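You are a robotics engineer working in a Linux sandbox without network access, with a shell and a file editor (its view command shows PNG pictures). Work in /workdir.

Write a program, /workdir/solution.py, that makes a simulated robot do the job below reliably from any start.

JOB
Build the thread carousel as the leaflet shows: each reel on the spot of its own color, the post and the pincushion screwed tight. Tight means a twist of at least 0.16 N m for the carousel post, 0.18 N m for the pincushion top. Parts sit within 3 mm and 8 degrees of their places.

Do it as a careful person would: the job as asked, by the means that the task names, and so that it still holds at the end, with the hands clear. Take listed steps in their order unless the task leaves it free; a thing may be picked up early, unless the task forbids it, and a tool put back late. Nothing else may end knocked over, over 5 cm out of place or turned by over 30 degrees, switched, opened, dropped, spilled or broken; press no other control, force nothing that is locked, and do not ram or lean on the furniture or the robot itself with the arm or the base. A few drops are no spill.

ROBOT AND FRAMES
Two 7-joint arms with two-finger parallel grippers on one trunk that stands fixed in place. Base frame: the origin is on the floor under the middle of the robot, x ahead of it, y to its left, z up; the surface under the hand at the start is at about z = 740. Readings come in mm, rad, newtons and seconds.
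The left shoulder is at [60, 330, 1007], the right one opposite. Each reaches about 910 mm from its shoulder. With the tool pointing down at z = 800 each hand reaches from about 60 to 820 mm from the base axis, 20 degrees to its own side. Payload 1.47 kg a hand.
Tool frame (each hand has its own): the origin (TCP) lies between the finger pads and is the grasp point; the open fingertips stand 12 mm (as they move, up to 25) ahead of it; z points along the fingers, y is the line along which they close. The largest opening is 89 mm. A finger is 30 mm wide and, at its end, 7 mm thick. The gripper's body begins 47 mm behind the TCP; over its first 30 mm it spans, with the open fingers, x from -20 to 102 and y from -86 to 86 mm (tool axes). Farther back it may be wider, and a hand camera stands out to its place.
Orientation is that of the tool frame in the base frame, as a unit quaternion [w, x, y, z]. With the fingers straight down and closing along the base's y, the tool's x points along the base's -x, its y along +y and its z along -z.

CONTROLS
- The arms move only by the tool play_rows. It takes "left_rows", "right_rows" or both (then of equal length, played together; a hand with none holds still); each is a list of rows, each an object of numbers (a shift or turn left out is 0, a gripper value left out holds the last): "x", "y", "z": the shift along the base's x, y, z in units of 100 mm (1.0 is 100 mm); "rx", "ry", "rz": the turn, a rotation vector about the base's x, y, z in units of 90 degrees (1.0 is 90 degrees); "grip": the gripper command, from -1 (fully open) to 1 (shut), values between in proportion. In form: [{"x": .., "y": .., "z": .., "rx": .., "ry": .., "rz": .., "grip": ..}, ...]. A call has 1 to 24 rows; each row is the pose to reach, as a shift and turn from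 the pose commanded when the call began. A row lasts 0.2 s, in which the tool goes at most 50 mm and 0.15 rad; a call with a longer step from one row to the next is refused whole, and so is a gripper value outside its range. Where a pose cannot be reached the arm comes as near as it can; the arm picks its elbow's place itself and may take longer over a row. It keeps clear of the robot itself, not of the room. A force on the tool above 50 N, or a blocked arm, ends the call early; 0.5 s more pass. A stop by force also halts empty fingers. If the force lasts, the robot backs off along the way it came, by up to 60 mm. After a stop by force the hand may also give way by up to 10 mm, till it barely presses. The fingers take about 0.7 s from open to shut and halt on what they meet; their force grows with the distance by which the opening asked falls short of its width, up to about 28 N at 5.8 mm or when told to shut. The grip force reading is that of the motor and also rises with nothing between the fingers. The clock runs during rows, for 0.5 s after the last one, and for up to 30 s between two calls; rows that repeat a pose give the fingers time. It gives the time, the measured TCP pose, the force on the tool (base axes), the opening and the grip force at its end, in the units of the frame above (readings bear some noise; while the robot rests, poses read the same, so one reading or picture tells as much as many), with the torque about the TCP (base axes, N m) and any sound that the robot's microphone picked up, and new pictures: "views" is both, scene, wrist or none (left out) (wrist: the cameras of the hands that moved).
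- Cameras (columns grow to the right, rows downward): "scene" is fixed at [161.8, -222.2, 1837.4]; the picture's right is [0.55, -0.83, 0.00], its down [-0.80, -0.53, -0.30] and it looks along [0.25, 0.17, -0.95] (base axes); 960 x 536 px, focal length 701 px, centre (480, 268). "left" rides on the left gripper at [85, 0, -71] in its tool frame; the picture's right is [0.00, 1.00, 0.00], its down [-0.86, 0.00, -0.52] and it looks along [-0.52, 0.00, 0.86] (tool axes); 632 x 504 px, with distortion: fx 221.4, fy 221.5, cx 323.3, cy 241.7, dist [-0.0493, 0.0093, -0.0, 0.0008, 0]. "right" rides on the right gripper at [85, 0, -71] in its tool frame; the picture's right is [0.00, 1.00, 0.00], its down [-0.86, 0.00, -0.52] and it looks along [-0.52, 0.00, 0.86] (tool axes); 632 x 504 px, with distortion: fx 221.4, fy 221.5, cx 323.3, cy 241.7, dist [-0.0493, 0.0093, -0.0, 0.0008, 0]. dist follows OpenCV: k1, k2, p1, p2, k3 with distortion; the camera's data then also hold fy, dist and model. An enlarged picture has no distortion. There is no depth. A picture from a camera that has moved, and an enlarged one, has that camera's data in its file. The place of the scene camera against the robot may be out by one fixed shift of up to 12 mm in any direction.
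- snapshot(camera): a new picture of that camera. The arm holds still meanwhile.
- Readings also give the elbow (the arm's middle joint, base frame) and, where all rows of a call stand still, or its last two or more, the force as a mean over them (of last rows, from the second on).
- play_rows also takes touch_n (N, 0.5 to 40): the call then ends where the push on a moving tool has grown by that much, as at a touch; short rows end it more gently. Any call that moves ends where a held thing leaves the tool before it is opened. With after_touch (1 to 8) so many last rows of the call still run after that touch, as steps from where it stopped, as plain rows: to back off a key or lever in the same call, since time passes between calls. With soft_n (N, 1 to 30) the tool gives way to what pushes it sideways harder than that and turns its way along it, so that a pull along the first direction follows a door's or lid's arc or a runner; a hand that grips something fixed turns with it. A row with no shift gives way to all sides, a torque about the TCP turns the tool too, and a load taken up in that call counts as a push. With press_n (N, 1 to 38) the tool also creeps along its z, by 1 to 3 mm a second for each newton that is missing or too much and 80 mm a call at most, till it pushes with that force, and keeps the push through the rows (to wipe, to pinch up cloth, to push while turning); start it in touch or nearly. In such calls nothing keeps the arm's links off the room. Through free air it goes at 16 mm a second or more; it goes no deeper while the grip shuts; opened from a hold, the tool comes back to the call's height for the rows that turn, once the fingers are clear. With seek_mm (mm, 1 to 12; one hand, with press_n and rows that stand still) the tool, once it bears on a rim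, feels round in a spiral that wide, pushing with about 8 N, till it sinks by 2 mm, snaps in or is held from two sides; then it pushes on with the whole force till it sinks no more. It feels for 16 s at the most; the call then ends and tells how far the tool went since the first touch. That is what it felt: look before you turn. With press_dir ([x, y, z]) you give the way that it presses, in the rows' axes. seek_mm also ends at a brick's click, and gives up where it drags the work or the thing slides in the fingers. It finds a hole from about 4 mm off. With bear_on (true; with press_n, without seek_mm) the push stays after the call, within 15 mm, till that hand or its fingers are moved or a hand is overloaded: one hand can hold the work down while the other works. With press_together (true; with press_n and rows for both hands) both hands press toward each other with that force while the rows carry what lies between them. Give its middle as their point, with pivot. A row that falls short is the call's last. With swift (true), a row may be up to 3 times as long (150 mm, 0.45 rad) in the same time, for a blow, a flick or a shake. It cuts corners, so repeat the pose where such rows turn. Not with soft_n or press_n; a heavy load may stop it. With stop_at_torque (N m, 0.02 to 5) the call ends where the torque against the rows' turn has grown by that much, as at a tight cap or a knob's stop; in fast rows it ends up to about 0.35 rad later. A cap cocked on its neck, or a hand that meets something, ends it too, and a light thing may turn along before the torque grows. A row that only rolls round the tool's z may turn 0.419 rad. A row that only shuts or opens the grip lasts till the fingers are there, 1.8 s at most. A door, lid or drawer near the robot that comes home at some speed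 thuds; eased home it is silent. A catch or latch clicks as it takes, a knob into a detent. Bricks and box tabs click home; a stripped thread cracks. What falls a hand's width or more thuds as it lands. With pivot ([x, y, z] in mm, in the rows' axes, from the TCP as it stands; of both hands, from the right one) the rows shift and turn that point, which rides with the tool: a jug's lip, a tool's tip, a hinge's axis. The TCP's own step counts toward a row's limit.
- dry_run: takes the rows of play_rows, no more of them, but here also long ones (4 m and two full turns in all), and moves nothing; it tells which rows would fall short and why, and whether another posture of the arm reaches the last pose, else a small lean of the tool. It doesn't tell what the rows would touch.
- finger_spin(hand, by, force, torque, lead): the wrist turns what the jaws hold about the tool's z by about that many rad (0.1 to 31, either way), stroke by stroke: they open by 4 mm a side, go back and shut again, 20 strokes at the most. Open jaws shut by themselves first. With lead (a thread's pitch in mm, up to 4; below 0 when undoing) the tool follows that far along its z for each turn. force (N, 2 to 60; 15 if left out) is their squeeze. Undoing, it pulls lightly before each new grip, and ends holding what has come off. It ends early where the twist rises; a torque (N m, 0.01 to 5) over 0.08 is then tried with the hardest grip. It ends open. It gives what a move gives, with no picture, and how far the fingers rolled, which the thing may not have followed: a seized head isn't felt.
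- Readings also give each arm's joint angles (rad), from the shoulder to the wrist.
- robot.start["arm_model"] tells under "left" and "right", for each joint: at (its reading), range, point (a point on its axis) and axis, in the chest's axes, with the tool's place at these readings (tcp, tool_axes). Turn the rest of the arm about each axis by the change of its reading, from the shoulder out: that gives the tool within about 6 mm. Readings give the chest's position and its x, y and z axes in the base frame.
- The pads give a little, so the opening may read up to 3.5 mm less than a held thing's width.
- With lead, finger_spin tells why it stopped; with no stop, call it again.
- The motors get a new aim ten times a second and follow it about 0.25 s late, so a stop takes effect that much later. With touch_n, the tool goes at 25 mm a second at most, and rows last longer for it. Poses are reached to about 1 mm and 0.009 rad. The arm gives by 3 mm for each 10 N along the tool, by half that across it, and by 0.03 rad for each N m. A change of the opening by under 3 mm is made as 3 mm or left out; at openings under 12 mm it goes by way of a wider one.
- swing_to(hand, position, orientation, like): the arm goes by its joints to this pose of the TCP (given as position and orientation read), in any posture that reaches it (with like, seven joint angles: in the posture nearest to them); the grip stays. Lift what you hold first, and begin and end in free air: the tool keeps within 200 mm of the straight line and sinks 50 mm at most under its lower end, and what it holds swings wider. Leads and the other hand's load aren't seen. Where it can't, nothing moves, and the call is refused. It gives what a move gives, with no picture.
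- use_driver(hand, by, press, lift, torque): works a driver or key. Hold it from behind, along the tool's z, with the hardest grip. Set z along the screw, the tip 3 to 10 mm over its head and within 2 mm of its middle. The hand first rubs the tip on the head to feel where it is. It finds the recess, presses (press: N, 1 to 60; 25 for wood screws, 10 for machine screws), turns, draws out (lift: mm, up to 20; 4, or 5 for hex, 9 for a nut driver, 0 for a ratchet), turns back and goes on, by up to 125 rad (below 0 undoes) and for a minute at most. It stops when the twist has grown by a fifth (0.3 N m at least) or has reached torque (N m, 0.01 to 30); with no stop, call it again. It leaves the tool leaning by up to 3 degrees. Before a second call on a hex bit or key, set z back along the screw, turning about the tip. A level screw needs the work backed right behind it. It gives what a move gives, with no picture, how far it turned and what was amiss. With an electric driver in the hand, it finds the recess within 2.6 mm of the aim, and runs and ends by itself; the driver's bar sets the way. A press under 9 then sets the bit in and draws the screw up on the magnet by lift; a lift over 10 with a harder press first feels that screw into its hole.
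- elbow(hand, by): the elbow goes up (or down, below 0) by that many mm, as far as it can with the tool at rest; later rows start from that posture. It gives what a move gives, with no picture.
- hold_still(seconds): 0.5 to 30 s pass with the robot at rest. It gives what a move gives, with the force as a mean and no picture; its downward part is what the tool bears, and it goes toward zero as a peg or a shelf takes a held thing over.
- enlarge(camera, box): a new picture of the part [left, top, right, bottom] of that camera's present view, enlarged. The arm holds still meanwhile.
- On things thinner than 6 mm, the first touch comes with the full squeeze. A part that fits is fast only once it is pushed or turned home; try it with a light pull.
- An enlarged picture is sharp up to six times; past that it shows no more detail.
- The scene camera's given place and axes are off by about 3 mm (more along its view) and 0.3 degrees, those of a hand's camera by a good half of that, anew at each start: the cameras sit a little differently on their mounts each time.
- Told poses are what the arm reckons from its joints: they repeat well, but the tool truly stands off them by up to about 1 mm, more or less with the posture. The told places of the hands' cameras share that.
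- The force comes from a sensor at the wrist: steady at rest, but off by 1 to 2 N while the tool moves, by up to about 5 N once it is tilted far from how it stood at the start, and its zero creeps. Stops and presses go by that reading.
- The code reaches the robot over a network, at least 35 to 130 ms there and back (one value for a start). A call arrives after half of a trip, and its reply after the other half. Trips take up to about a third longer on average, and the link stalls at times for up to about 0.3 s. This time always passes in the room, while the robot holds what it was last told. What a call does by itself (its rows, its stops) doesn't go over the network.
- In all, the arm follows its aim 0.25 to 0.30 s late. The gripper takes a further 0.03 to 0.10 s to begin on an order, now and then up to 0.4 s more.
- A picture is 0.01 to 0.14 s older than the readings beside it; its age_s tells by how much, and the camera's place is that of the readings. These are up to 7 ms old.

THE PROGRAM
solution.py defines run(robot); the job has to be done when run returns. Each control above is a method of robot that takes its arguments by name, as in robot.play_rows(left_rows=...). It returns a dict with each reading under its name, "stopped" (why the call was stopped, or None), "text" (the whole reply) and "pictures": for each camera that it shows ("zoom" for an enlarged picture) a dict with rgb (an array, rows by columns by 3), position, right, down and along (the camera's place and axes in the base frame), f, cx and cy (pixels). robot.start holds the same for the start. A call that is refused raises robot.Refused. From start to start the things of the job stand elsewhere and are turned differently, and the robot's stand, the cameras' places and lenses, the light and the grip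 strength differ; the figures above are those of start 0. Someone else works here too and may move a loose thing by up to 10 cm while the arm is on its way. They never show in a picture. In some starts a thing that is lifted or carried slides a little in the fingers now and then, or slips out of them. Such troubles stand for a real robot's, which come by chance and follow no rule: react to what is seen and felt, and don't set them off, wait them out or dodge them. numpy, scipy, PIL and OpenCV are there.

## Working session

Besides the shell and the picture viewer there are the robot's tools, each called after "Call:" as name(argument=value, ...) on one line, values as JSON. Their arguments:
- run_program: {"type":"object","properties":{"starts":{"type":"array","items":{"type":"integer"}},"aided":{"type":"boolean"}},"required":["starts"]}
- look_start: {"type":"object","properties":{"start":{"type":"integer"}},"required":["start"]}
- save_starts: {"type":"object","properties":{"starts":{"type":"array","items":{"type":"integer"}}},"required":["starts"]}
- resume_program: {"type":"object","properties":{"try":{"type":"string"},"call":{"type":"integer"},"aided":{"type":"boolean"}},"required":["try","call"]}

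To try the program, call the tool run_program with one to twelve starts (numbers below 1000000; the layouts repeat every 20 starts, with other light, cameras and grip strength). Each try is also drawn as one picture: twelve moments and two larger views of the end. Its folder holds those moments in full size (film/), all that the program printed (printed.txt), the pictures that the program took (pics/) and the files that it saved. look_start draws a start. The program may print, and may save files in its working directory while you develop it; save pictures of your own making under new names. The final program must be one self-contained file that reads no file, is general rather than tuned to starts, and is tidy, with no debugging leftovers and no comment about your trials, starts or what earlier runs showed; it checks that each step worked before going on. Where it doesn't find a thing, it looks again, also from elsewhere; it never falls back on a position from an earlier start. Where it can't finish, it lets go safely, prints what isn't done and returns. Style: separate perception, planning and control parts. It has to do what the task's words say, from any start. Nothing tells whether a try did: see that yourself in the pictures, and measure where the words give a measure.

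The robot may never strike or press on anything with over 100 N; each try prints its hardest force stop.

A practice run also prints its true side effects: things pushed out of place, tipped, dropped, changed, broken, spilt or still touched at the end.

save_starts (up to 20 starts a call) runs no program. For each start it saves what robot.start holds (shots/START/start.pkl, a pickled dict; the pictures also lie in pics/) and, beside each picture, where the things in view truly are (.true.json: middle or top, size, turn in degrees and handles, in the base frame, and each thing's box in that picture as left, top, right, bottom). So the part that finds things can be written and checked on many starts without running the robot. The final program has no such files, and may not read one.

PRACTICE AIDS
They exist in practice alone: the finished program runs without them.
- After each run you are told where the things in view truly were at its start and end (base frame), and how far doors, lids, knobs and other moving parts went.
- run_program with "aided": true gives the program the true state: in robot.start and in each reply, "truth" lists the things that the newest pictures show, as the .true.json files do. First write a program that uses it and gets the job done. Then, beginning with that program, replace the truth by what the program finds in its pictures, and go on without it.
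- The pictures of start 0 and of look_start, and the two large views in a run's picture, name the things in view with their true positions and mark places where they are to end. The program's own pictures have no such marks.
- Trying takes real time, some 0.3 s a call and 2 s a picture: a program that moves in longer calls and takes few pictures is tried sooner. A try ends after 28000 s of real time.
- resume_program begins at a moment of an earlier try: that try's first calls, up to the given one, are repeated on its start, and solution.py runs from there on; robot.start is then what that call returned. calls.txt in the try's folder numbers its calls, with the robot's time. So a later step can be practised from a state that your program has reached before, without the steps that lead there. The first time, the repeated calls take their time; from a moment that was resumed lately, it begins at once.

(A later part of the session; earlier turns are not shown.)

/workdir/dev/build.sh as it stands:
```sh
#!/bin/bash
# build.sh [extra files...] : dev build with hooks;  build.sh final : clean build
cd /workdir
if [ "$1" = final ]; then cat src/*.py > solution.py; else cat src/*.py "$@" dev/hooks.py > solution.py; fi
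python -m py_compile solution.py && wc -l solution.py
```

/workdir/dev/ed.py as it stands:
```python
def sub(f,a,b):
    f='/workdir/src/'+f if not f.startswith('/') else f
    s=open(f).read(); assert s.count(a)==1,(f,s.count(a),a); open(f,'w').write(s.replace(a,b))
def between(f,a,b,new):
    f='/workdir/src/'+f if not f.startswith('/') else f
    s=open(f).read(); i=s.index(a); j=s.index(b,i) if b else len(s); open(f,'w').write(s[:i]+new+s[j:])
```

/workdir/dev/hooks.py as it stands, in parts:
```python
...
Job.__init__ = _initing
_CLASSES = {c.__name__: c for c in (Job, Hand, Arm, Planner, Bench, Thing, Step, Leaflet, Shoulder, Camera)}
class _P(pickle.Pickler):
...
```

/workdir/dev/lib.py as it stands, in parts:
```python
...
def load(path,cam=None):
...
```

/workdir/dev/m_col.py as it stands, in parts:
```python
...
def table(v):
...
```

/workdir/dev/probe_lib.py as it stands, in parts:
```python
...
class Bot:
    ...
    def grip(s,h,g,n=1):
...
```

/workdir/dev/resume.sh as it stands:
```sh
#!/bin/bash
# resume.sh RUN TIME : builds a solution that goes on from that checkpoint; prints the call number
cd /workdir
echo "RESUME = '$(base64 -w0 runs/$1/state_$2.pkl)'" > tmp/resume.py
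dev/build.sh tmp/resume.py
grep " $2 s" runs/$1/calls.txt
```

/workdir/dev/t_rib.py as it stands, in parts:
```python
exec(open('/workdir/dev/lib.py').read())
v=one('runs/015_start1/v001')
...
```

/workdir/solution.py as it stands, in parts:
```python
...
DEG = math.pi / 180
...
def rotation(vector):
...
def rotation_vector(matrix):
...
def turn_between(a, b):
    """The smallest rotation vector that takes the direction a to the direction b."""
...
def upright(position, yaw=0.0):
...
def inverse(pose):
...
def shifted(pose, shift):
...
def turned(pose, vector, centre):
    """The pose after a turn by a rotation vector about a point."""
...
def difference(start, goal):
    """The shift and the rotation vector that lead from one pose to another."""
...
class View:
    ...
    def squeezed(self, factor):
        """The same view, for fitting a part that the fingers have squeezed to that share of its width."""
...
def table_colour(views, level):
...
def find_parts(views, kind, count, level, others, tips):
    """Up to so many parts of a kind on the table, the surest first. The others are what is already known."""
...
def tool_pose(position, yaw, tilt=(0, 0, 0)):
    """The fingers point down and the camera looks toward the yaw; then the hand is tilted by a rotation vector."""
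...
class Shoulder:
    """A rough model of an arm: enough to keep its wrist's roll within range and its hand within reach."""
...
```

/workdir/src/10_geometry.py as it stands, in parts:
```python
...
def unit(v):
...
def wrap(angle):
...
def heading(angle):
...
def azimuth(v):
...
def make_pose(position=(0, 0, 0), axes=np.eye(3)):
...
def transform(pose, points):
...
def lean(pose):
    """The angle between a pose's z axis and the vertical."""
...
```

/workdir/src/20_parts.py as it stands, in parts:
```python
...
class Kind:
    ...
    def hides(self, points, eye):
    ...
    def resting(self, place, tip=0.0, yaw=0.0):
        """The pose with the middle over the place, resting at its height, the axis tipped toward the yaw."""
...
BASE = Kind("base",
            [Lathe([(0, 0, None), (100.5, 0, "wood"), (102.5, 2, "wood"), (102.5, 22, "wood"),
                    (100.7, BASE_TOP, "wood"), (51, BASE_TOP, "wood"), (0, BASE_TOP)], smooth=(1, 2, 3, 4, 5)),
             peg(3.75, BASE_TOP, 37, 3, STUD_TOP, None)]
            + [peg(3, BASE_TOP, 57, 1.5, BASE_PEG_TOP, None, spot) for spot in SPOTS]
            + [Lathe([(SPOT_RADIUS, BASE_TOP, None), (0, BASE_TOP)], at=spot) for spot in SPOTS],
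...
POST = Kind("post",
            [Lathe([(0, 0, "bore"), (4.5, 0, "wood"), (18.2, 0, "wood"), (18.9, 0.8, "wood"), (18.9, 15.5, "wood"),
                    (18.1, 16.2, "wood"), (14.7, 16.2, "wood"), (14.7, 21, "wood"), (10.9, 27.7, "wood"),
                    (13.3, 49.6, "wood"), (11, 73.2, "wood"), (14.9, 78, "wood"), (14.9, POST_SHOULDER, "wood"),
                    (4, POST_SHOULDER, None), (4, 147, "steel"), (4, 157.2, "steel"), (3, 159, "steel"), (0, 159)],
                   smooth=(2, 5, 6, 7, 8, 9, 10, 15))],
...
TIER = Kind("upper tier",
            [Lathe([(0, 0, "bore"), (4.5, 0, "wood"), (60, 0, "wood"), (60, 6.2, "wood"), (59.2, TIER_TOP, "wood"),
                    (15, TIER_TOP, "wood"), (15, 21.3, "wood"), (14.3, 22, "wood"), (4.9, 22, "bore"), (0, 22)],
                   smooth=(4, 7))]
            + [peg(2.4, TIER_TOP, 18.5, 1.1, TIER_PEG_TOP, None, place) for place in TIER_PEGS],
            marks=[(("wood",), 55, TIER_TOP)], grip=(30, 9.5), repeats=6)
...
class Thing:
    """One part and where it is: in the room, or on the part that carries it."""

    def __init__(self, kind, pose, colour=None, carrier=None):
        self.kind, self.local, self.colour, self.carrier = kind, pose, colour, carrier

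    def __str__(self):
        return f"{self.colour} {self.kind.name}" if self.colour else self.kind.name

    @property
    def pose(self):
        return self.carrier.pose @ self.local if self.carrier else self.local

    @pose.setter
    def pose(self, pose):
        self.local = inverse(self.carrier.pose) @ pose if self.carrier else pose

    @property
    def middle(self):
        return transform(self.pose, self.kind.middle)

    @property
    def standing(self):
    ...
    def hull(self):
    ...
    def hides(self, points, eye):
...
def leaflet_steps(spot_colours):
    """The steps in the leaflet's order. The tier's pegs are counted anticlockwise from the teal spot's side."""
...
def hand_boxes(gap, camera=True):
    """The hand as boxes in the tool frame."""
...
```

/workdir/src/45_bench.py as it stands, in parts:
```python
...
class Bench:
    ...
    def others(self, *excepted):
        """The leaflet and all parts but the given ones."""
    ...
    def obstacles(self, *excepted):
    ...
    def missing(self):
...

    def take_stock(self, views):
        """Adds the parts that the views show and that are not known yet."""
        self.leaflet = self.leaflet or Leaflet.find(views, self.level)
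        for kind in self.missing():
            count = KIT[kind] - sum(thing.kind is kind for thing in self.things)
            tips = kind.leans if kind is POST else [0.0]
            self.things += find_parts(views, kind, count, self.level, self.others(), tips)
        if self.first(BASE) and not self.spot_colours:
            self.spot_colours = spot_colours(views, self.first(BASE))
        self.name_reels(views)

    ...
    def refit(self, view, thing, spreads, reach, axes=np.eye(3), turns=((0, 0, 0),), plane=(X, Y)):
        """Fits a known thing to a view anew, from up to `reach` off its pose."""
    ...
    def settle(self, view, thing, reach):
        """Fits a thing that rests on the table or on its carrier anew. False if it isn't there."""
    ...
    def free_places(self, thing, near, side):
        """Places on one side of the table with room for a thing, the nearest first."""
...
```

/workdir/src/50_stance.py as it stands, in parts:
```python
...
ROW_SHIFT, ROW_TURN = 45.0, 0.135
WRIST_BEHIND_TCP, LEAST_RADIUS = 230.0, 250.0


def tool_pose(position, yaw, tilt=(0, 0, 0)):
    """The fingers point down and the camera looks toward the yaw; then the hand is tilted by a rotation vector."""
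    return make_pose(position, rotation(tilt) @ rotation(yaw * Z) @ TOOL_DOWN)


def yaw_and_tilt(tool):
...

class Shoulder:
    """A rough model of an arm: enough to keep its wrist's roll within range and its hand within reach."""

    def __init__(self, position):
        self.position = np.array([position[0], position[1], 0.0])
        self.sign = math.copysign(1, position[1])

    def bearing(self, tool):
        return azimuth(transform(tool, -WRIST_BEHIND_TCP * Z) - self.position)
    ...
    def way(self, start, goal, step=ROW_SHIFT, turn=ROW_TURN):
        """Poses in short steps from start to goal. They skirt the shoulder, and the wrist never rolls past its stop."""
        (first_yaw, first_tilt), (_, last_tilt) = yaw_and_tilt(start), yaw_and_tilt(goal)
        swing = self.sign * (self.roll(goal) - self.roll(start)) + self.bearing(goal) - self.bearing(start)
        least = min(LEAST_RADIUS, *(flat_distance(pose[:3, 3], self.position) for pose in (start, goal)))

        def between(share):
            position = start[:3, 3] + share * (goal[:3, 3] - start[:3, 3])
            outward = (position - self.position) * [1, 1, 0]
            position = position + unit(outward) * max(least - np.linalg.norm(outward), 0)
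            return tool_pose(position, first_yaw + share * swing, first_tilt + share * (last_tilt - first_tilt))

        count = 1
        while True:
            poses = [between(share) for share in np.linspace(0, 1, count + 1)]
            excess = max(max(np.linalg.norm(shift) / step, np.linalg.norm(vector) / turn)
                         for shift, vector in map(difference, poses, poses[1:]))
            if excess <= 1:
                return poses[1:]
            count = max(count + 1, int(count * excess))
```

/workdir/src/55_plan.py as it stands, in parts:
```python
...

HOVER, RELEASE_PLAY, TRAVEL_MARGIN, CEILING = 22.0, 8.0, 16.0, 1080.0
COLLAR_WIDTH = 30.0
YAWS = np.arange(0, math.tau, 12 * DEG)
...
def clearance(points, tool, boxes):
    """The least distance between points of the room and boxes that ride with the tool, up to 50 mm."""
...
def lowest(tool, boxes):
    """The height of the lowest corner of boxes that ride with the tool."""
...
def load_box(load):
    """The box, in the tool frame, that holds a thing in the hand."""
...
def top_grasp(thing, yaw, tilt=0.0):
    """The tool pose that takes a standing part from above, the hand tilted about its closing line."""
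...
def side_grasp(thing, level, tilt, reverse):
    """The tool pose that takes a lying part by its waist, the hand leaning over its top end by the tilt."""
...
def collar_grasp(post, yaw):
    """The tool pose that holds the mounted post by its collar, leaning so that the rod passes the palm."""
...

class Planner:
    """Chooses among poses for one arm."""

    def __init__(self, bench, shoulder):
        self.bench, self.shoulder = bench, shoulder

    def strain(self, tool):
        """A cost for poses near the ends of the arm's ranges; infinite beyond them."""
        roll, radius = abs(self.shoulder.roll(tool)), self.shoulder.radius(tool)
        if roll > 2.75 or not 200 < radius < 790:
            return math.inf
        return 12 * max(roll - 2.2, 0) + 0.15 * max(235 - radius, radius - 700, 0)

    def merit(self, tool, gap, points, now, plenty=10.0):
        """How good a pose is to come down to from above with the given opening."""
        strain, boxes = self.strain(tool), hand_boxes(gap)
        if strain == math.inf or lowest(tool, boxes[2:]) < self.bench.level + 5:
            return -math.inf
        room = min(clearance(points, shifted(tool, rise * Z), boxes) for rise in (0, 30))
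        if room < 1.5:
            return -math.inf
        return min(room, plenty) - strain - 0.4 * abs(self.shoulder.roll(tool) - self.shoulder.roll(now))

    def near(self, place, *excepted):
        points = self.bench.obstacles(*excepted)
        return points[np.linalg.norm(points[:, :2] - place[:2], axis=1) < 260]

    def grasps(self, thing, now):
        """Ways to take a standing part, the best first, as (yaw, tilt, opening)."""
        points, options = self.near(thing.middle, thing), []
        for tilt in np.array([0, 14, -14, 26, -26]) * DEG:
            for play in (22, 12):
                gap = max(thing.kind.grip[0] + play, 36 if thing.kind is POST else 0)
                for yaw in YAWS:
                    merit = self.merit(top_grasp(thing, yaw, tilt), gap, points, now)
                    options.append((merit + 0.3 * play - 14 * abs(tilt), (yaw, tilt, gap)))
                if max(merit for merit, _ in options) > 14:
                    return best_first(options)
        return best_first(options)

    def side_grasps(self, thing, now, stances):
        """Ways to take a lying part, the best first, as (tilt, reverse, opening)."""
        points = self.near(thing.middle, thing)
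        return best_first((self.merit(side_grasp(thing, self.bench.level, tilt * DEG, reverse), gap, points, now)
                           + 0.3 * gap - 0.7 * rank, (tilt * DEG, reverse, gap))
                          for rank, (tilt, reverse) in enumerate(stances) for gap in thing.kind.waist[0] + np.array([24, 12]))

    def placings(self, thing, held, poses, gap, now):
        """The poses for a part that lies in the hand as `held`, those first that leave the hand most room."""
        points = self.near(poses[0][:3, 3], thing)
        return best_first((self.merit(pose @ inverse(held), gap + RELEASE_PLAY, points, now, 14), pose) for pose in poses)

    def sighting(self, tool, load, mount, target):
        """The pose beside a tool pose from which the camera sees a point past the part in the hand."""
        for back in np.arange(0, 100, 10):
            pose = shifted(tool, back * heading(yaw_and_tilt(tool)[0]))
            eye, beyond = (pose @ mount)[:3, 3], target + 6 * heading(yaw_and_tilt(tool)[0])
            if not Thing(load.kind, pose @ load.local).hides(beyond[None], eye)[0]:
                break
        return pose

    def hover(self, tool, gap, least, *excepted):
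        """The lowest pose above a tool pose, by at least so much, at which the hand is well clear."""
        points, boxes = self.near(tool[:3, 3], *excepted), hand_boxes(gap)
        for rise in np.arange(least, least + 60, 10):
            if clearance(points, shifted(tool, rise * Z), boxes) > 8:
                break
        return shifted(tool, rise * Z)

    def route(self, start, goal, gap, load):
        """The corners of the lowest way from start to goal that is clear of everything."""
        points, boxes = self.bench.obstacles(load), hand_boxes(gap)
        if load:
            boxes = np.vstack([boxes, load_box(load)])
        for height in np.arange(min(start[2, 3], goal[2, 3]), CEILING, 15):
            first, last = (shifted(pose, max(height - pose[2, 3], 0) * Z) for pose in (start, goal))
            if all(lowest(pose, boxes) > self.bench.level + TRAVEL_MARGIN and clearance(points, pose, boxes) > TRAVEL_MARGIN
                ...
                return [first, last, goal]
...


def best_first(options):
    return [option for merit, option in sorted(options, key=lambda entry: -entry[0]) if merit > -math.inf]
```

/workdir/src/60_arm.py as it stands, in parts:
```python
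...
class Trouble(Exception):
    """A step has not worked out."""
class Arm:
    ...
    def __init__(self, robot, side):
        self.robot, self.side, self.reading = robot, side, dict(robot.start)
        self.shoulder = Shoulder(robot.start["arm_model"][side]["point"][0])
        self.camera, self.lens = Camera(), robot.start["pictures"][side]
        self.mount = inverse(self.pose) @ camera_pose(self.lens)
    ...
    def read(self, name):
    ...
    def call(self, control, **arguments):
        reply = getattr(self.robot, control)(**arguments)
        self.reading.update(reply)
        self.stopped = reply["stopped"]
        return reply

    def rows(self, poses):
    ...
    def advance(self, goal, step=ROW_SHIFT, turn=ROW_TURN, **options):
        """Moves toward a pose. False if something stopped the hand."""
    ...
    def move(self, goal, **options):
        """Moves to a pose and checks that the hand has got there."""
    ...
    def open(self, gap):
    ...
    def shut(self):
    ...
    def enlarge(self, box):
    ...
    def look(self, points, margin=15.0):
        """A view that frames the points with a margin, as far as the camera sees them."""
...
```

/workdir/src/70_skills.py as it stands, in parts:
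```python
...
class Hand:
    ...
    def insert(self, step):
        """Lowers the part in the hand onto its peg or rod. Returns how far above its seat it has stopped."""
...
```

```bash
cd /workdir
python - <<'E'
import sys; sys.path.insert(0,'/workdir/dev')
from ed import *
between('50_stance.py','WRIST_BEHIND_TCP, LEAST_RADIUS','def tool_pose','''LEAST_RADIUS = 250.0


''')
between('50_stance.py','class Shoulder','        least = min(','''class Linkage:
    """A model of an arm with its elbow up: enough to keep its hand within reach and its wrist within range."""

    UPPER_ARM, FOREARM, FOREARM_SKEW, WRIST_OFFSET, HAND = 297.7, 351.2, 0.2225, 76.0, 246.8

    def __init__(self, shoulder):
        self.shoulder, self.sign = shoulder, math.copysign(1, shoulder[1])

    def bearing(self, point):
        return azimuth(point - self.shoulder)

    def stance(self, tool):
        """The span from shoulder to wrist, the forearm's twist, the wrist's bend and its roll at a tool pose."""
        along, flange = tool[:3, 2], transform(tool, -self.HAND * Z)
        hinge = heading(self.bearing(flange) + math.pi / 2)
        for _ in range(4):
            reach = flange - self.WRIST_OFFSET * unit(np.cross(along, hinge)) - self.shoulder
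            span = np.linalg.norm(reach)
            cosine = (span ** 2 + self.FOREARM ** 2 - self.UPPER_ARM ** 2) / (2 * span * self.FOREARM)
            pitch = math.asin(reach[2] / span) - math.acos(min(cosine, 1.0)) - self.FOREARM_SKEW
            forearm = math.cos(pitch) * heading(azimuth(reach)) + math.sin(pitch) * Z
            hinge = unit(np.cross(forearm, along))
        twist = math.acos(np.clip(hinge @ heading(azimuth(reach) + math.pi / 2), -1, 1))
        roll = wrap(self.sign * math.atan2(tool[:3, 0] @ hinge, tool[:3, 0] @ np.cross(along, hinge)))
        return span, twist, math.acos(np.clip(forearm @ along, -1, 1)), roll

    def roll(self, tool):
        return self.stance(tool)[3]

    def strain(self, tool):
        """A cost for poses near the ends of the arm's ranges; infinite beyond them."""
        span, twist, bend, roll = self.stance(tool)
        if not (130 < span < 635 and twist < 1.4 and 0.12 < bend < 2.6 and abs(roll) < 2.75):
            return math.inf
        return 0.15 * max(160 - span, span - 580, 0) + 12 * max(abs(roll) - 2.1, twist - 0.9, 0.3 - bend, 0)

    def posture(self, tool):
        """Joint angles like those of the usual posture at a pose with the fingers down."""
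        return [-self.sign * self.bearing(tool[:3, 3]), 0.0, 0.0, 2.0, 0.0, 1.2, self.roll(tool)]

    def way(self, start, goal, step=ROW_SHIFT, turn=ROW_TURN):
        """Poses in short steps from start to goal. They skirt the shoulder, and the wrist never rolls past its stop."""
        (first_yaw, first_tilt), (last_yaw, last_tilt) = yaw_and_tilt(start), yaw_and_tilt(goal)
        swing = self.sign * (self.roll(goal) - self.roll(start)) + self.bearing(goal[:3, 3]) - self.bearing(start[:3, 3])
        swing += wrap(last_yaw - first_yaw - swing)
''')
s=open('/workdir/src/50_stance.py').read().replace('self.position','self.shoulder'); open('/workdir/src/50_stance.py','w').write(s)
E
cat > dev/t_kin.py <<'E'
exec(open('/workdir/dev/lib.py').read())
L={s:Linkage(np.array([60,330*g,1007.])) for s,g in(('left',1),('right',-1))}
for f in sorted(glob.glob('runs/014_start[01]/v0[2-9]*.pkl'))[:60:1]:
    d=pickle.load(open(f,'rb')); t=make_pose(d['tcp'],d['R'])
    if lean(make_pose(axes=-d['R']))>.1: print(f[10:],d['side'],np.array(d['q']),np.array(L[d['side']].stance(t)))
import timeit; print(timeit.timeit(lambda:L['left'].stance(t),number=100)*10,'ms')
E
python dev/t_kin.py; python - <<'E'
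import pickle,glob
for f in sorted(glob.glob('/workdir/shots/*/start.pkl')):
    d=pickle.load(open(f,'rb')); print(f[15:18],d['chest position'],d['chest axes'][0],d['arm_model']['left']['point'][0], d['left_position'])
E
```

```text
tart0/v021.pkl right [-0.07 -0.14  0.64  2.34  0.44  0.81 -1.57] [368.08   0.33   0.78  -1.48]
tart0/v022.pkl right [ 0.13  0.55  0.55  1.54 -0.09  1.37 -0.28] [548.53   0.17   1.38  -0.45]
tart0/v023.pkl right [ 0.39  0.29  0.35  1.82 -0.28  1.2   1.  ] [492.68   0.18   1.18   0.93]
tart0/v024.pkl right [ 0.35 -0.32  0.33  2.59 -0.16  0.61  2.05] [302.53   0.33   0.63   2.17]
tart0/v026.pkl left [ 0.73  0.65  0.37  1.35 -0.36  1.45 -0.85] [576.25   0.15   1.41  -0.97]
tart0/v027.pkl left [ 0.52  0.76  0.28  1.15  0.02  1.49 -0.36] [604.89   0.2    1.51  -0.45]
tart0/v028.pkl left [0.53 0.2  0.13 1.99 0.18 0.83 0.53] [456.27   0.22   0.84   0.51]
tart0/v029.pkl left [ 0.71 -0.03  0.14  2.3  -0.36  0.69  2.21] [380.47   0.37   0.69   2.22]
tart0/v030.pkl right [-0.03  0.28 -0.17  2.21 -2.47  0.16  2.65] [407.48   2.22   0.19   2.38]
tart0/v031.pkl right [-0.49  1.07  0.27  0.92  0.19  1.9   0.55] [628.42   0.37   1.93   0.46]
tart1/v021.pkl right [-0.06 -0.03  0.74  2.26  0.35  0.76 -1.48] [390.79   0.32   0.75  -1.46]
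tart1/v022.pkl right [ 0.29  0.67  0.5   1.35 -0.1   1.43 -0.28] [577.48   0.19   1.44  -0.45]
tart1/v023.pkl right [ 0.57  0.43  0.26  1.62 -0.26  1.27  0.98] [532.01   0.16   1.25   0.9 ]
tart1/v024.pkl right [ 0.57 -0.16  0.21  2.44 -0.31  0.65  2.17] [343.16   0.36   0.66   2.21]
tart1/v026.pkl left [ 0.62  0.5   0.4   1.58 -0.35  1.35 -0.81] [538.96   0.17   1.31  -0.93]
tart1/v027.pkl left [ 0.43  0.63  0.29  1.36  0.03  1.42 -0.36] [576.4    0.18   1.43  -0.45]
tart1/v028.pkl left [0.41 0.11 0.15 2.11 0.22 0.82 0.49] [428.49   0.24   0.83   0.47]
tart1/v029.pkl left [ 0.45 -0.17  0.32  2.45 -0.28  0.64  2.15] [340.27   0.37   0.66   2.21]
tart1/v030.pkl right [ 0.27  0.27 -0.86  2.92 -0.81 -0.9   0.24] [266.64   2.35   0.31  -2.6 ]
tart1/v031.pkl right [ 0.58  0.85 -0.89  1.68  0.21  1.66 -0.64] [522.47   0.24   1.66  -0.24]
tart1/v035.pkl right [ 1.17  0.79 -0.46  1.32  0.02  1.68 -0.52] [581.72   0.24   1.7   -0.35]
tart1/v048.pkl left [ 1.13 -0.86 -0.91  2.91 -0.76  1.26  0.07] [192.4    0.15   0.99  -0.45]
tart1/v049.pkl left [ 1.6   0.55 -0.81  1.8   0.18  1.02 -1.39] [498.5    0.27   1.04  -1.09]
tart1/v050.pkl left [ 1.6   0.55 -0.81  1.8   0.18  1.02 -1.39] [498.5    0.27   1.04  -1.09]
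tart1/v051.pkl left [ 1.6   0.57 -0.79  1.79  0.19  1.02 -1.37] [501.04   0.27   1.03  -1.06]
0.2166611900065618 ms
0/s [-0.0, -0.1, 1006.9] [1.0, 0.0, 0.0] [60.0, 330.0, 0.0] [379.0, 100.1, 1086.1]
1/s [0.1, 0.1, 1007.0] [1.0, 0.0, 0.0] [60.0, 330.0, 0.0] [447.4, 119.1, 1043.9]
10/ [0.1, -0.2, 1006.9] [1.0, 0.0, 0.0] [60.0, 330.0, 0.0] [388.0, 55.2, 1053.3]
11/ [-0.3, -0.0, 1007.0] [1.0, 0.0, 0.0] [60.0, 330.0, 0.0] [463.3, -7.6, 1092.0]
12/ [0.1, -0.1, 1006.7] [1.0, 0.0, 0.0] [60.0, 330.0, 0.0] [457.5, 66.4, 986.3]
13/ [0.1, -0.1, 1006.9] [1.0, 0.0, 0.0] [60.0, 330.0, 0.0] [440.4, 142.3, 990.3]
14/ [0.1, -0.0, 1006.9] [1.0, 0.0, 0.0] [60.0, 330.0, 0.0] [461.6, 28.1, 1052.6]
15/ [0.1, -0.1, 1007.0] [1.0, 0.0, 0.0] [60.0, 330.0, 0.0] [481.0, 263.1, 1012.8]
16/ [-0.1, -0.1, 1007.2] [1.0, 0.0, 0.0] [60.0, 330.0, 0.0] [435.1, 157.7, 989.8]
17/ [-0.0, 0.1, 1006.8] [1.0, 0.0, 0.0] [60.0, 330.0, 0.0] [440.4, 142.5, 995.0]
18/ [0.0, -0.0, 1007.0] [1.0, 0.0, 0.0] [60.0, 330.0, 0.0] [382.5, 261.4, 1065.4]
19/ [0.1, 0.0, 1007.0] [1.0, 0.0, 0.0] [60.0, 330.0, 0.0] [429.6, 171.9, 1072.1]
2/s [0.1, -0.0, 1007.0] [1.0, 0.0, 0.0] [60.0, 330.0, 0.0] [484.5, 224.8, 989.1]
3/s [-0.0, 0.1, 1006.8] [1.0, 0.0, 0.0] [60.0, 330.0, 0.0] [388.1, -50.9, 1092.2]
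4/s [-0.0, 0.1, 1007.0] [1.0, 0.0, 0.0] [60.0, 330.0, 0.0] [377.6, 101.0, 1090.9]
5/s [-0.0, 0.1, 1007.1] [1.0, 0.0, 0.0] [60.0, 330.0, 0.0] [444.2, 129.3, 994.0]
6/s [-0.0, -0.0, 1007.1] [1.0, 0.0, 0.0] [60.0, 330.0, 0.0] [445.9, 124.1, 1022.6]
7/s [-0.0, 0.0, 1006.9] [1.0, 0.0, 0.0] [60.0, 330.0, 0.0] [439.6, 144.5, 1021.8]
8/s [-0.0, 0.1, 1006.9] [1.0, 0.0, 0.0] [60.0, 330.0, 0.0] [390.7, 28.1, 1093.2]
9/s [0.1, -0.1, 1006.9] [1.0, 0.0, 0.0] [60.0, 330.0, 0.0] [491.2, 293.6, 983.5]
```

```bash
cd /workdir; python - <<'E'
import sys; sys.path.insert(0,'/workdir/dev')
from ed import *
sub('55_plan.py','HOVER, RELEASE_PLAY, TRAVEL_MARGIN, CEILING = 22.0, 8.0, 16.0, 1080.0','HOVER, RELEASE_PLAY, TRAVEL_MARGIN, ABOVE_LOOSE_PARTS = 22.0, 8.0, 16.0, 58.0')
between('55_plan.py','class Planner','def best_first','''class Planner:
    """Chooses among poses for one arm."""

    def __init__(self, bench, linkage):
        self.bench, self.linkage = bench, linkage

    def lift(self, tool, gap, top):
        """How far the hand has to rise from a pose to be clear of something that high, and of any loose part."""
        return max(top + HOVER, self.bench.level + ABOVE_LOOSE_PARTS) - lowest(tool, hand_boxes(gap))

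    def merit(self, tool, gap, points, top, now, plenty=10.0):
        """How good a pose is to come down to, with the given opening, from above a height."""
        boxes = hand_boxes(gap)
        strain = max(self.linkage.strain(shifted(tool, rise * Z)) for rise in (0, self.lift(tool, gap, top)))
        if strain == math.inf or lowest(tool, boxes[2:]) < self.bench.level + 5:
            return -math.inf
        room = min(clearance(points, shifted(tool, rise * Z), boxes) for rise in (0, 30))
        if room < 1.5:
            return -math.inf
        return min(room, plenty) - strain - 0.4 * abs(self.linkage.roll(tool) - self.linkage.roll(now))

    def near(self, place, *excepted):
        points = self.bench.obstacles(*excepted)
        return points[np.linalg.norm(points[:, :2] - place[:2], axis=1) < 300]

    def grasps(self, thing, now):
        """Ways to take a standing part, the best first, as (yaw, tilt, opening)."""
        points, options = self.near(thing.middle, thing), []
        for tilt in np.array([0, 14, -14, 26, -26]) * DEG:
            for play in (22, 12):
                gap = max(thing.kind.grip[0] + play, 36 if thing.kind is POST else 0)
                for yaw in YAWS:
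                    merit = self.merit(top_grasp(thing, yaw, tilt), gap, points, thing.top, now)
                    options.append((merit + 0.3 * play - 14 * abs(tilt), (yaw, tilt, gap)))
                if max(merit for merit, _ in options) > 14:
                    return best_first(options)
        return best_first(options)

    def side_grasps(self, thing, now, stances):
        """Ways to take a lying part, the best first, as (tilt, reverse, opening)."""
        points = self.near(thing.middle, thing)
        return best_first((self.merit(side_grasp(thing, self.bench.level, tilt * DEG, reverse), gap, points, thing.top, now)
                           + 0.3 * gap - 0.7 * rank, (tilt * DEG, reverse, gap))
                          for rank, (tilt, reverse) in enumerate(stances) for gap in thing.kind.waist[0] + np.array([24, 12]))

    def placings(self, thing, held, poses, gap, now):
        """The poses for a part that lies in the hand as `held`, those first that leave the hand most room."""
        points, top = self.near(poses[0][:3, 3], thing), Thing(thing.kind, poses[0]).top
        return best_first((self.merit(pose @ inverse(held), gap + RELEASE_PLAY, points, top, now, 14), pose) for pose in poses)

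    def sighting(self, tool, load, mount, target):
        """The pose beside a tool pose from which the camera sees a point past the part in the hand."""
        for back in np.arange(0, 100, 10):
            pose = shifted(tool, back * heading(yaw_and_tilt(tool)[0]))
            eye, beyond = (pose @ mount)[:3, 3], target + 6 * heading(yaw_and_tilt(tool)[0])
            if not Thing(load.kind, pose @ load.local).hides(beyond[None], eye)[0]:
                break
        return pose

    def route(self, start, goal, gap, load):
        """The corners of the lowest way from start to goal that is clear of everything: up, straight on, and down."""
        points, boxes = self.bench.obstacles(load), hand_boxes(gap)
        if load:
            boxes = np.vstack([boxes, load_box(load)])

        def least_rise(pose):
            rise = max(self.bench.level + ABOVE_LOOSE_PARTS - lowest(pose, boxes), 0)
            while clearance(points, shifted(pose, rise * Z), boxes) < TRAVEL_MARGIN:
                rise += 6
            return rise

        way = [start] + self.linkage.way(start, goal, 20, 0.2)
        needs, shares = np.array([least_rise(pose) for pose in way]), np.linspace(0, 1, len(way))
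        firsts = np.linspace(needs[0], needs[0] + 2 * (needs.max() - needs[0]), 17)
        lasts = [max(((needs[1:] - first * (1 - shares[1:])) / shares[1:]).max(), 0) for first in firsts]
        lines = sorted(zip(firsts, lasts), key=sum)
        first, last = next((line for line in lines
                            if all(self.linkage.strain(shifted(pose, rise * Z)) < math.inf
                                   for pose, rise in zip(way, np.linspace(*line, len(way))))), lines[0])
        return [shifted(start, first * Z), shifted(goal, last * Z), goal]


''')
sub('20_parts.py','''    @property
    def standing(self):''','''    @property
    def top(self):
        return self.hull()[:, 2].max()

    @property
    def standing(self):''')
sub('60_arm.py','''        self.shoulder = Shoulder(robot.start["arm_model"][side]["point"][0])
''','''        chest = make_pose(robot.start["chest position"], np.transpose(robot.start["chest axes"]))
        self.linkage = Linkage(transform(chest, robot.start["arm_model"][side]["point"][0]))
''')
s=open('/workdir/src/60_arm.py').read().replace('self.shoulder','self.linkage'); open('/workdir/src/60_arm.py','w').write(s)
sub('60_arm.py','''        reply = getattr(self.robot, control)(**arguments)
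''','''        try:
            reply = getattr(self.robot, control)(**arguments)
        except self.robot.Refused as refusal:
            raise Trouble(f"the {self.side} arm refused: {refusal}") from refusal
''')
sub('45_bench.py','''    def take_stock(self, views):''','''    def forget_loose_parts(self):
        self.things = [thing for thing in self.things if thing.carrier or thing.kind is BASE]

    def take_stock(self, views):''')
sub('45_bench.py','''            tips = kind.leans if kind is POST else [0.0]
            self.things += find_parts(views, kind, count, self.level, self.others(), tips)
''','''            found = find_parts(views, kind, count, self.level, self.others(), kind.leans if kind is POST else [0.0])
            if len(found) < count:
                found = find_parts(views, kind, count, self.level, self.others(), [0.0] + kind.leans)
            self.things += found
''')
E
cat > src/70_skills.py <<'E'


# =============================================================================
# Control: looking, taking and placing
# =============================================================================

SURVEY_HEIGHT = 260.0
SURVEY_STATIONS = ((440, 480), (480, 290), (480, 180), (480, 70), (480, -40))
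SURVEY_BOXES = ((50, 35, 360, 282), (286, 35, 596, 282))
CALIBRATION_STANCES = ((-2.1, 0, 0), (-1.2, 16, 0), (-0.3, 0, 18), (0.8, -12, 0), (1.9, 0, -18))
LEANING_STANCES, PLUMB_STANCES = ((45, 0), (52, 0), (30, 1), (22, 1)), ((0, 0), (0, 1), (15, 0), (-15, 1), (-15, 0), (15, 1))
PITCH, STROKE, FAST_ROLL, TWIST_MARGIN = 1.25, 4.6, 0.39, 0.08


class Hand:
    """One arm at work on the bench."""

    def __init__(self, robot, side, bench):
        self.arm, self.bench = Arm(robot, side), bench
        self.linkage, self.planner = self.arm.linkage, Planner(bench, self.arm.linkage)
        self.sign, self.load, self.parked = self.linkage.sign, None, False

    def station(self, x, y):
        return tool_pose([x, self.sign * y, self.bench.level + SURVEY_HEIGHT], self.sign * 90 * DEG)

    def wake(self):
        self.arm.swing(self.station(340, 480))
        self.parked = True

    def park(self):
        if not self.parked:
            self.travel(self.station(340, 480))
            self.parked = True

    def travel(self, goal):
        self.parked = False
        for corner in self.planner.route(self.arm.aim, goal, self.arm.gap, self.load):
            shift, vector = difference(self.arm.aim, corner)
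            if np.linalg.norm(shift) > 0.5 or np.linalg.norm(vector) > 0.005:
                self.arm.move(corner)
                self.check_load()

    def holds(self):
        return self.arm.gap > self.held_width - 4

    def check_load(self):
        if self.load and not self.holds():
            raise Trouble(f"the {self.load} has slipped out of the {self.arm.side} hand")

    def survey(self):
        """Views of this arm's side of the table."""
        views = []
        for x, y in SURVEY_STATIONS:
            self.travel(self.station(x, y))
            views += [self.arm.enlarge(box) for box in SURVEY_BOXES]
        self.arm.camera.table_colour = table_colour(views, self.bench.level)
        return views

    def viewpoint(self, point, distance, roll, tilt=(0, 0, 0)):
        """The tool pose at which the camera looks at a point from a distance, with about that roll of the wrist."""
        yaw = self.linkage.bearing(point) + self.sign * (roll + math.pi)
        camera = tool_pose(point, yaw, tilt) @ self.arm.mount
        return tool_pose(2 * point - camera[:3, 3] - distance * camera[:3, 2], yaw, tilt)

    def calibrate(self):
        base, views = self.bench.first(BASE), []
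        for roll, about_x, about_y in CALIBRATION_STANCES:
            self.travel(self.viewpoint(base.middle, 255, roll, np.array([about_x, about_y, 0]) * DEG))
            views.append(self.arm.look(base.hull()))
        correction, pose, misfit = calibrate(views, base.pose, self.bench.level)
        log("calibrated", self.arm.side, correction[:3, 3], rotation_vector(correction[:3, :3]) / DEG, pose[:3, 3], round(misfit, 2))
        if misfit > 0.8:
            raise Trouble(f"the {self.arm.side} camera's views of the base disagree")
        self.arm.camera.correction, base.pose = correction, pose

    def find_again(self, thing):
        if not self.bench.settle(self.arm.look(thing.hull(), 22), thing, 10):
            raise Trouble(f"the {thing} is not where it was")

    def take(self, thing, grasp, gap, width):
        """Takes a part with the tool pose that `grasp` gives for it."""
        rise = self.planner.lift(grasp(), gap, thing.top)
        self.arm.open(gap)
        self.travel(shifted(grasp(), rise * Z))
        self.find_again(thing)
        if np.linalg.norm(difference(self.arm.aim, shifted(grasp(), rise * Z))[0]) > 4:
            self.arm.move(shifted(grasp(), rise * Z))
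        if not self.arm.advance(grasp(), touch_n=6):
            raise Trouble(f"the fingers met something on their way to the {thing}")
        self.arm.shut()
        log("  grip", self.arm.gap, self.arm.read("grasp_force"), self.arm.read("ft_force"), self.arm.read("joint angles"), np.array(self.linkage.stance(self.arm.pose)))
        if not width - (16 if thing.kind.soft else 5) < self.arm.gap < width + 3:
            raise Trouble(f"the fingers have missed the {thing}")
        local = inverse(self.arm.pose) @ thing.pose
        thing.carrier, thing.local = self.arm, shifted(local, -transform(local, thing.kind.middle)[1] * Y)
        self.load, self.held_width, self.plumb = thing, self.arm.gap, self.arm.pose[2, :3]

    def reaches(self, *tools):
        """Whether the arm can come down to each of these poses in turn."""
        return self.arm.reaches(*(shifted(tool, rise * Z) for tool in tools for rise in (60, 0, 60)))

    def pick(self, thing):
        """Takes a standing part from above. False if this hand can't get at it."""
        for yaw, tilt, gap in self.planner.grasps(thing, self.arm.aim)[:18:3]:
            if self.reaches(top_grasp(thing, yaw, tilt)):
                log(" pick", thing, self.arm.side, round(yaw / DEG), round(tilt / DEG), gap)
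                self.take(thing, lambda: top_grasp(thing, yaw, tilt), gap, thing.kind.grip[0])
                return True
        return False

    def free_placing(self, thing, grasp, tip, suits=lambda pose: True):
        """A pose on a free part of the table, upright or tipped, to which the arm can bring a part from a grasp."""
        held = inverse(grasp) @ thing.pose
        spin = upright((0, 0, 0), azimuth(rotation(turn_between(thing.pose[:3, 2], Z)).T @ Z) if False else 0.0)
        for place in self.bench.free_places(thing, thing.middle, self.sign)[:10]:
            poses = [pose for pose in (thing.kind.resting(place, tip, yaw) for yaw in YAWS) if suits(pose)]
            gap = self.arm.gap if self.load else thing.kind.waist[0]
            for pose in self.planner.placings(thing, held, poses, gap, grasp)[:6:2] if poses else ():
                if self.reaches(grasp, pose @ inverse(held)):
                    return pose
        return None

    def shift_lying(self, thing, stances, tip, suits=lambda pose: True):
        """Takes a lying part by its waist and puts it down elsewhere, tipped so much. False if this hand can't."""
        for tilt, reverse, gap in self.planner.side_grasps(thing, self.arm.aim, stances):
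            grasp = partial(side_grasp, thing, self.bench.level, tilt, reverse)
            goal = self.free_placing(thing, grasp(), tip, suits) if self.reaches(grasp()) else None
            if goal is not None:
                log(" shift lying", thing, self.arm.side, round(tilt / DEG), reverse, gap, goal[:3, 3], tip)
                self.take(thing, grasp, gap, thing.kind.waist[0])
                self.set_down(goal)
                return True
        return False

    def stand_up(self, thing):
        """Stands a lying part on the table, first laying it round if the wrist can't lean over it as it lies."""
        def handy(pose):
            return abs(wrap(azimuth(pose[:3, 2]) - self.linkage.bearing(pose[:3, 3]))) < 60 * DEG

        return (self.shift_lying(thing, LEANING_STANCES, 0.0)
                or self.shift_lying(thing, PLUMB_STANCES, thing.kind.leans[0], handy)
                and self.shift_lying(thing, LEANING_STANCES, 0.0))

    def over(self, pose, rise=0.0):
        """The tool pose that holds the load so much above a pose."""
        return shifted(pose @ inverse(self.load.local), rise * Z)

    def weigh_up_load(self):
        """Looks at how the part lies in the fingers."""
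        load, axes = self.load, self.arm.pose[:3, :3]
        view = self.arm.look(load.hull(), 12)
        if load.kind.soft:
            view = view.squeezed(min(self.arm.gap / load.kind.grip[0], 1.0))
        fit = self.bench.refit(view, load, (3, 1.0, 3, 0.02, 0.15, 0.05), 6, axes,
                               np.outer(np.arange(-3, 4) * 4 * DEG, axes[:, 1]), (axes[:, 0], axes[:, 2]))
        shift, vector = transform(fit.pose, load.kind.middle) - load.middle, difference(load.pose, fit.pose)[1]
        ray, plumb = unit(load.middle - view.eye), axes @ self.plumb
        depth = shift @ plumb / (ray @ plumb)
        firm = abs(depth) < (3.5 if load.kind.soft else 1.2) and np.linalg.norm(shift - depth * ray) < 1.6 and abs(vector @ axes[:, 1]) < 1.5 * DEG
        log("  held", view.name, shift @ axes, vector @ axes / DEG, f"{fit.edges:.2f} {fit.colours:.2f}", "firm" if firm else "SLID", (shift - depth * ray) @ axes)
        load.pose = shifted(load.pose, shift - depth * ray) if firm else fit.pose

    def let_go(self, pose, carrier=None):
        """Opens the fingers on the load, which is then at that pose, and lifts the hand off it."""
        load, self.load = self.load, None
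        self.arm.open(self.arm.gap + RELEASE_PLAY + 2)
        load.carrier = carrier
        load.pose = pose
        self.arm.move(shifted(self.arm.aim, self.planner.lift(self.arm.aim, self.arm.gap, load.top) * Z))

    def set_down(self, pose):
        self.travel(self.over(pose, ABOVE_LOOSE_PARTS))
        self.weigh_up_load()
        self.arm.move(self.over(pose, ABOVE_LOOSE_PARTS - 4))
        if self.arm.advance(self.over(pose, 5), touch_n=5):
            self.arm.advance(self.over(pose, -3), step=2, touch_n=3)
        log("  down", self.load.pose[:3, 3] - pose[:3, 3], (self.arm.stopped or "")[:60])
        self.check_load()
        if self.load.pose[2, 3] > pose[2, 3] + 6:
            raise Trouble(f"something is in the way of the {self.load}")
        self.let_go(pose)

    def withdraw(self):
        """After a trouble: puts down what the hand still holds, and gets it out of the way."""
        if self.load and not self.holds():
            self.bench.things.remove(self.load)
            self.load = None
        if self.load:
            lying = abs(self.load.local[:3, 2] @ self.plumb) < 0.7
            goal = self.free_placing(self.load, self.arm.aim, self.load.kind.leans[0] if lying else 0.0)
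            if goal is None:
                raise Trouble(f"there is no place to put the {self.load} down")
            self.set_down(goal)
        elif not self.parked:
            self.arm.open(self.arm.gap + RELEASE_PLAY)
        self.park()

    def sight(self, carrier):
        """Looks at where the carousel and the carrier on it stand now."""
        base = self.bench.first(BASE)
        if not self.bench.settle(self.arm.look(base.hull(), 5), base, 4):
            raise Trouble("the base is not where it was")
        if carrier is not base and not self.bench.settle(self.arm.look(carrier.hull(), 8), carrier, 3):
            raise Trouble(f"the {carrier} is not where it should be")

    def lower(self, level, **options):
        """Lowers the load straight down to a level, feeling for the way where it sticks. False if it stays stuck."""
        for _ in range(6):
            height = self.load.pose[2, 3]
            if self.arm.advance(shifted(self.arm.aim, (level - height) * Z), **options) or self.load.pose[2, 3] < level + 1:
                return True
            self.check_load()
            log("   lower", round(level, 1), self.load.pose[:3, 3], self.arm.read("ft_force"))
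            if self.load.pose[2, 3] > height - 0.7:
                self.arm.play([self.arm.aim] * 2, press_n=8, seek_mm=3, press_dir=[0, 0, -1])
                log("   SEEK", self.load.pose[:3, 3], self.arm.read("ft_force"), self.arm.reading["time_s"], self.arm.stopped)
                if self.load.pose[2, 3] > height - 1.5:
                    break
        return False

    def insert(self, step):
        """Lowers the part in the hand onto its peg or rod. Returns how far above its seat it has stopped."""
        load, carrier = self.load, self.bench.first(step.carrier)
        turns = np.arange(load.kind.repeats) * math.tau / load.kind.repeats if load.kind.repeats else YAWS
        poses = [carrier.pose @ step.place @ upright((0, 0, 0), turn) for turn in turns]
        pose = next((pose for pose in self.planner.placings(load, load.local, poses, self.arm.gap, self.arm.aim)[:8]
                     if self.reaches(self.over(pose, step.depth - 14))), None)
        if pose is None:
            raise Trouble(f"the {self.arm.side} hand can't get the {load} to its place")
        turn = inverse(carrier.pose @ step.place) @ pose
        peg_top = pose[:3, 3] + step.depth * Z
        self.travel(self.planner.sighting(self.over(pose, step.depth + 20), load, self.arm.mount, peg_top))
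        self.sight(carrier)
        self.weigh_up_load()
        pose = carrier.pose @ step.place @ turn
        self.arm.move(self.over(pose, step.depth + 12))
        self.arm.advance(self.over(pose, step.depth + 3), touch_n=5)
        log("  above", load.pose[:3, 3] - pose[:3, 3], self.arm.read("joint angles"), np.array(self.linkage.stance(self.arm.pose)))
        if self.lower(pose[2, 3] + step.depth - 4, step=2, touch_n=4):
            if step.twist:
                self.arm.advance(shifted(self.arm.aim, (pose[2, 3] - load.pose[2, 3]) * Z), step=2, touch_n=4)
            else:
                self.lower(pose[2, 3] - 0.3, touch_n=6)
        log("  in", load.pose[:3, 3] - pose[:3, 3], self.arm.read("ft_force"), self.arm.gap, (self.arm.stopped or "")[:70])
        self.check_load()
        return load.pose[2, 3] - pose[2, 3]

    def mount(self, step):
        carrier = self.bench.first(step.carrier)
        for _ in range(2):
            short = self.insert(step)
            if short < (step.depth - 3 if step.twist else 2.5):
                break
        else:
            raise Trouble(f"the {self.load} has stuck {short:.0f} mm above its seat")
        step.part = self.load
        if step.twist:
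            self.arm.open(self.arm.gap + RELEASE_PLAY)
            self.load, step.part.carrier, step.part.local = None, carrier, shifted(step.place, short * Z)
        else:
            self.let_go(carrier.pose @ step.place, carrier)
            if not self.bench.settle(self.arm.look(step.part.hull(), 10), step.part, 3):
                log("NOT SEATED?")

    def twist(self, axis):
        """The torque, in N m, with which the hand turns something clockwise about an upright axis."""
        lever = (self.arm.pose[:3, 3] - axis) / 1000
        return self.arm.read("torque")[2] + np.cross(lever, self.arm.read("ft_force"))[2]

    def rolled(self, thing, roll):
        """The grasp from above on a standing part with that roll of the wrist, counted clockwise."""
        return top_grasp(thing, self.linkage.bearing(thing.middle) + math.pi - roll)

    def run_down(self, step, strokes):
        """Turns a part down its thread, stroke by stroke. True if it has met its seat; the fingers then stay shut."""
        part = step.part
        for _ in range(strokes):
            self.arm.move(self.rolled(part, -STROKE / 2), turn=FAST_ROLL)
            if part.kind is not POST: self.arm.look(part.hull(), 12)
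            self.arm.shut()
            part.local = shifted(part.local, -min(PITCH * STROKE / math.tau, (part.local - step.place)[2, 3]) * Z)
            free = self.arm.advance(self.rolled(part, STROKE / 2), turn=FAST_ROLL if part.kind is POST else 0.2,
                                    stop_at_torque=0.12)
            log("  stroke", self.arm.read("position"), self.arm.gap, self.arm.read("ft_force"), self.arm.read("torque"), self.arm.read("joint angles")[6], (self.arm.stopped or "")[:120])
            if not free:
                return True
            self.arm.open(self.arm.gap + (RELEASE_PLAY if part.kind is POST else 18))
        return False

    def tighten(self, step, most, idle=0.0):
        """Turns the part in the fingers on, by so much at most, till it holds against the twist asked and a margin."""
        axis, start, twists = step.part.middle, self.arm.aim, [0.0]
        for angle in np.arange(0.05, most, 0.05):
            self.arm.play([turned(start, -angle * Z, axis)] * 2)
            twists.append(self.twist(axis) - idle)
            if min(twists[-2:]) > step.twist + TWIST_MARGIN:
                break
        log("  twists", np.array(twists), "idle", round(idle, 2), [k for k in self.arm.reading if "sound" in k])
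        return max(map(min, twists, twists[1:]))

    def screw_post(self, step):
        post = step.part
        self.run_down(step, 7)
        gap = COLLAR_WIDTH + 16
        self.arm.open(gap)
        self.arm.move(shifted(self.arm.aim, 70 * Z))
        post.local = step.place
        points = self.planner.near(post.middle, post)
        yaws = best_first((min(self.planner.merit(collar_grasp(post, yaw - turn), gap, points, post.top, self.arm.aim) for turn in (0, 1))
                           - 2 * abs(self.linkage.roll(collar_grasp(post, yaw - 0.5))), yaw) for yaw in YAWS)
        yaw = next(yaw for yaw in yaws if self.reaches(collar_grasp(post, yaw), collar_grasp(post, yaw - 1)))
        rise = self.planner.lift(collar_grasp(post, yaw), gap, post.top)
        self.travel(shifted(collar_grasp(post, yaw), rise * Z))
        self.arm.move(collar_grasp(post, yaw))
        self.bench.settle(self.arm.look(post.hull(), 8), post, 3)
        idle = self.twist(post.middle)
        self.arm.shut()
        reached = self.tighten(step, 1.0, idle)
        self.arm.open(gap)
        self.arm.move(shifted(self.arm.aim, rise * Z))

    def screw_top(self, step):
        if self.run_down(step, 12):
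            self.tighten(step, 1.2)
        self.arm.open(self.arm.gap + 18)
        self.arm.move(shifted(self.arm.aim, 60 * Z))
        self.bench.settle(self.arm.look(step.part.hull(), 8), step.part, 3)
        tier = self.bench.first(TIER)
        self.bench.settle(self.arm.look(tier.hull(), 8), tier, 3)


def log(*words):
    print(*words)
E
sed -i '/spin = upright/d' src/70_skills.py
cat > src/80_job.py <<'E'


# =============================================================================
# The job
# =============================================================================

ATTEMPTS = 4


class Job:
    def __init__(self, robot):
        self.bench = Bench()
        self.hands = [Hand(robot, side, self.bench) for side in ("left", "right")]
        self.steps = []

    def engage(self, hand):
        """Gets the other arm out of the way, and this one into its usual posture."""
        for other in self.hands:
            if other is not hand:
                other.park()
        if abs(hand.arm.read("joint angles")[2]) > 1.3:
            log(" posture", hand.arm.read("joint angles"))
            hand.park()
            hand.wake()
        return hand

    def review(self):
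        views = [view for hand in self.hands for view in self.engage(hand).survey()]
        before = list(self.bench.things)
        self.bench.forget_loose_parts()
        self.bench.take_stock(views)
        log("stock", [k.name for k in self.bench.missing()], views[0].name)
        log([(str(t), t.middle.round().tolist(), round(lean(t.pose) / DEG), round(float(t.quality), 2)) for t in self.bench.things
             if not t.carrier and not any(o.kind is t.kind and np.linalg.norm(o.middle - t.middle) < 8 for o in before)])

    def prepare(self):
        for hand in self.hands:
            hand.wake()
        self.review()
        for hand in self.hands[::-1]:
            self.engage(hand).calibrate()
        self.steps = leaflet_steps(self.bench.spot_colours)

    def do(self, step):
        part = next((thing for thing in self.bench.things
                     if thing.kind is step.kind and thing.colour == step.colour and not thing.carrier), None)
        if not part:
            raise Trouble(f"no {step} is to be seen")
        hands = sorted(self.hands, key=lambda hand: -hand.sign * part.middle[1])
        if not part.standing and not any(self.engage(hand).stand_up(part) for hand in hands):
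            raise Trouble(f"neither hand can stand the {part} up")
        hand = next((hand for hand in hands if self.engage(hand).pick(part)), None)
        if not hand:
            raise Trouble(f"neither hand can get at the {part}")
        hand.mount(step)
        if step.kind is POST:
            hand.screw_post(step)
        elif step.twist:
            hand.screw_top(step)

    def build(self):
        for step in self.steps:
            for attempt in range(ATTEMPTS):
                if step.part:
                    break
                checkpoint(self, step)
                try:
                    self.do(step)
                except Trouble as trouble:
                    print(f"TROUBLE {step}: {trouble}")
                    for hand in self.hands:
                        hand.withdraw()
                    self.review()
            if not step.part:
                break
        for hand in self.hands:
            hand.park()
        print("NOT DONE", [str(step) for step in self.steps if not step.part])


def checkpoint(job, step):
    pass


def run(robot):
    job = Job(robot)
    job.prepare()
    job.build()
E
sed -i 's/Leaflet, Shoulder, Camera/Leaflet, Linkage, Camera/' dev/hooks.py; dev/build.sh; python -m pyflakes solution.py 2>/dev/null | head
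```

```text
1739 solution.py
```

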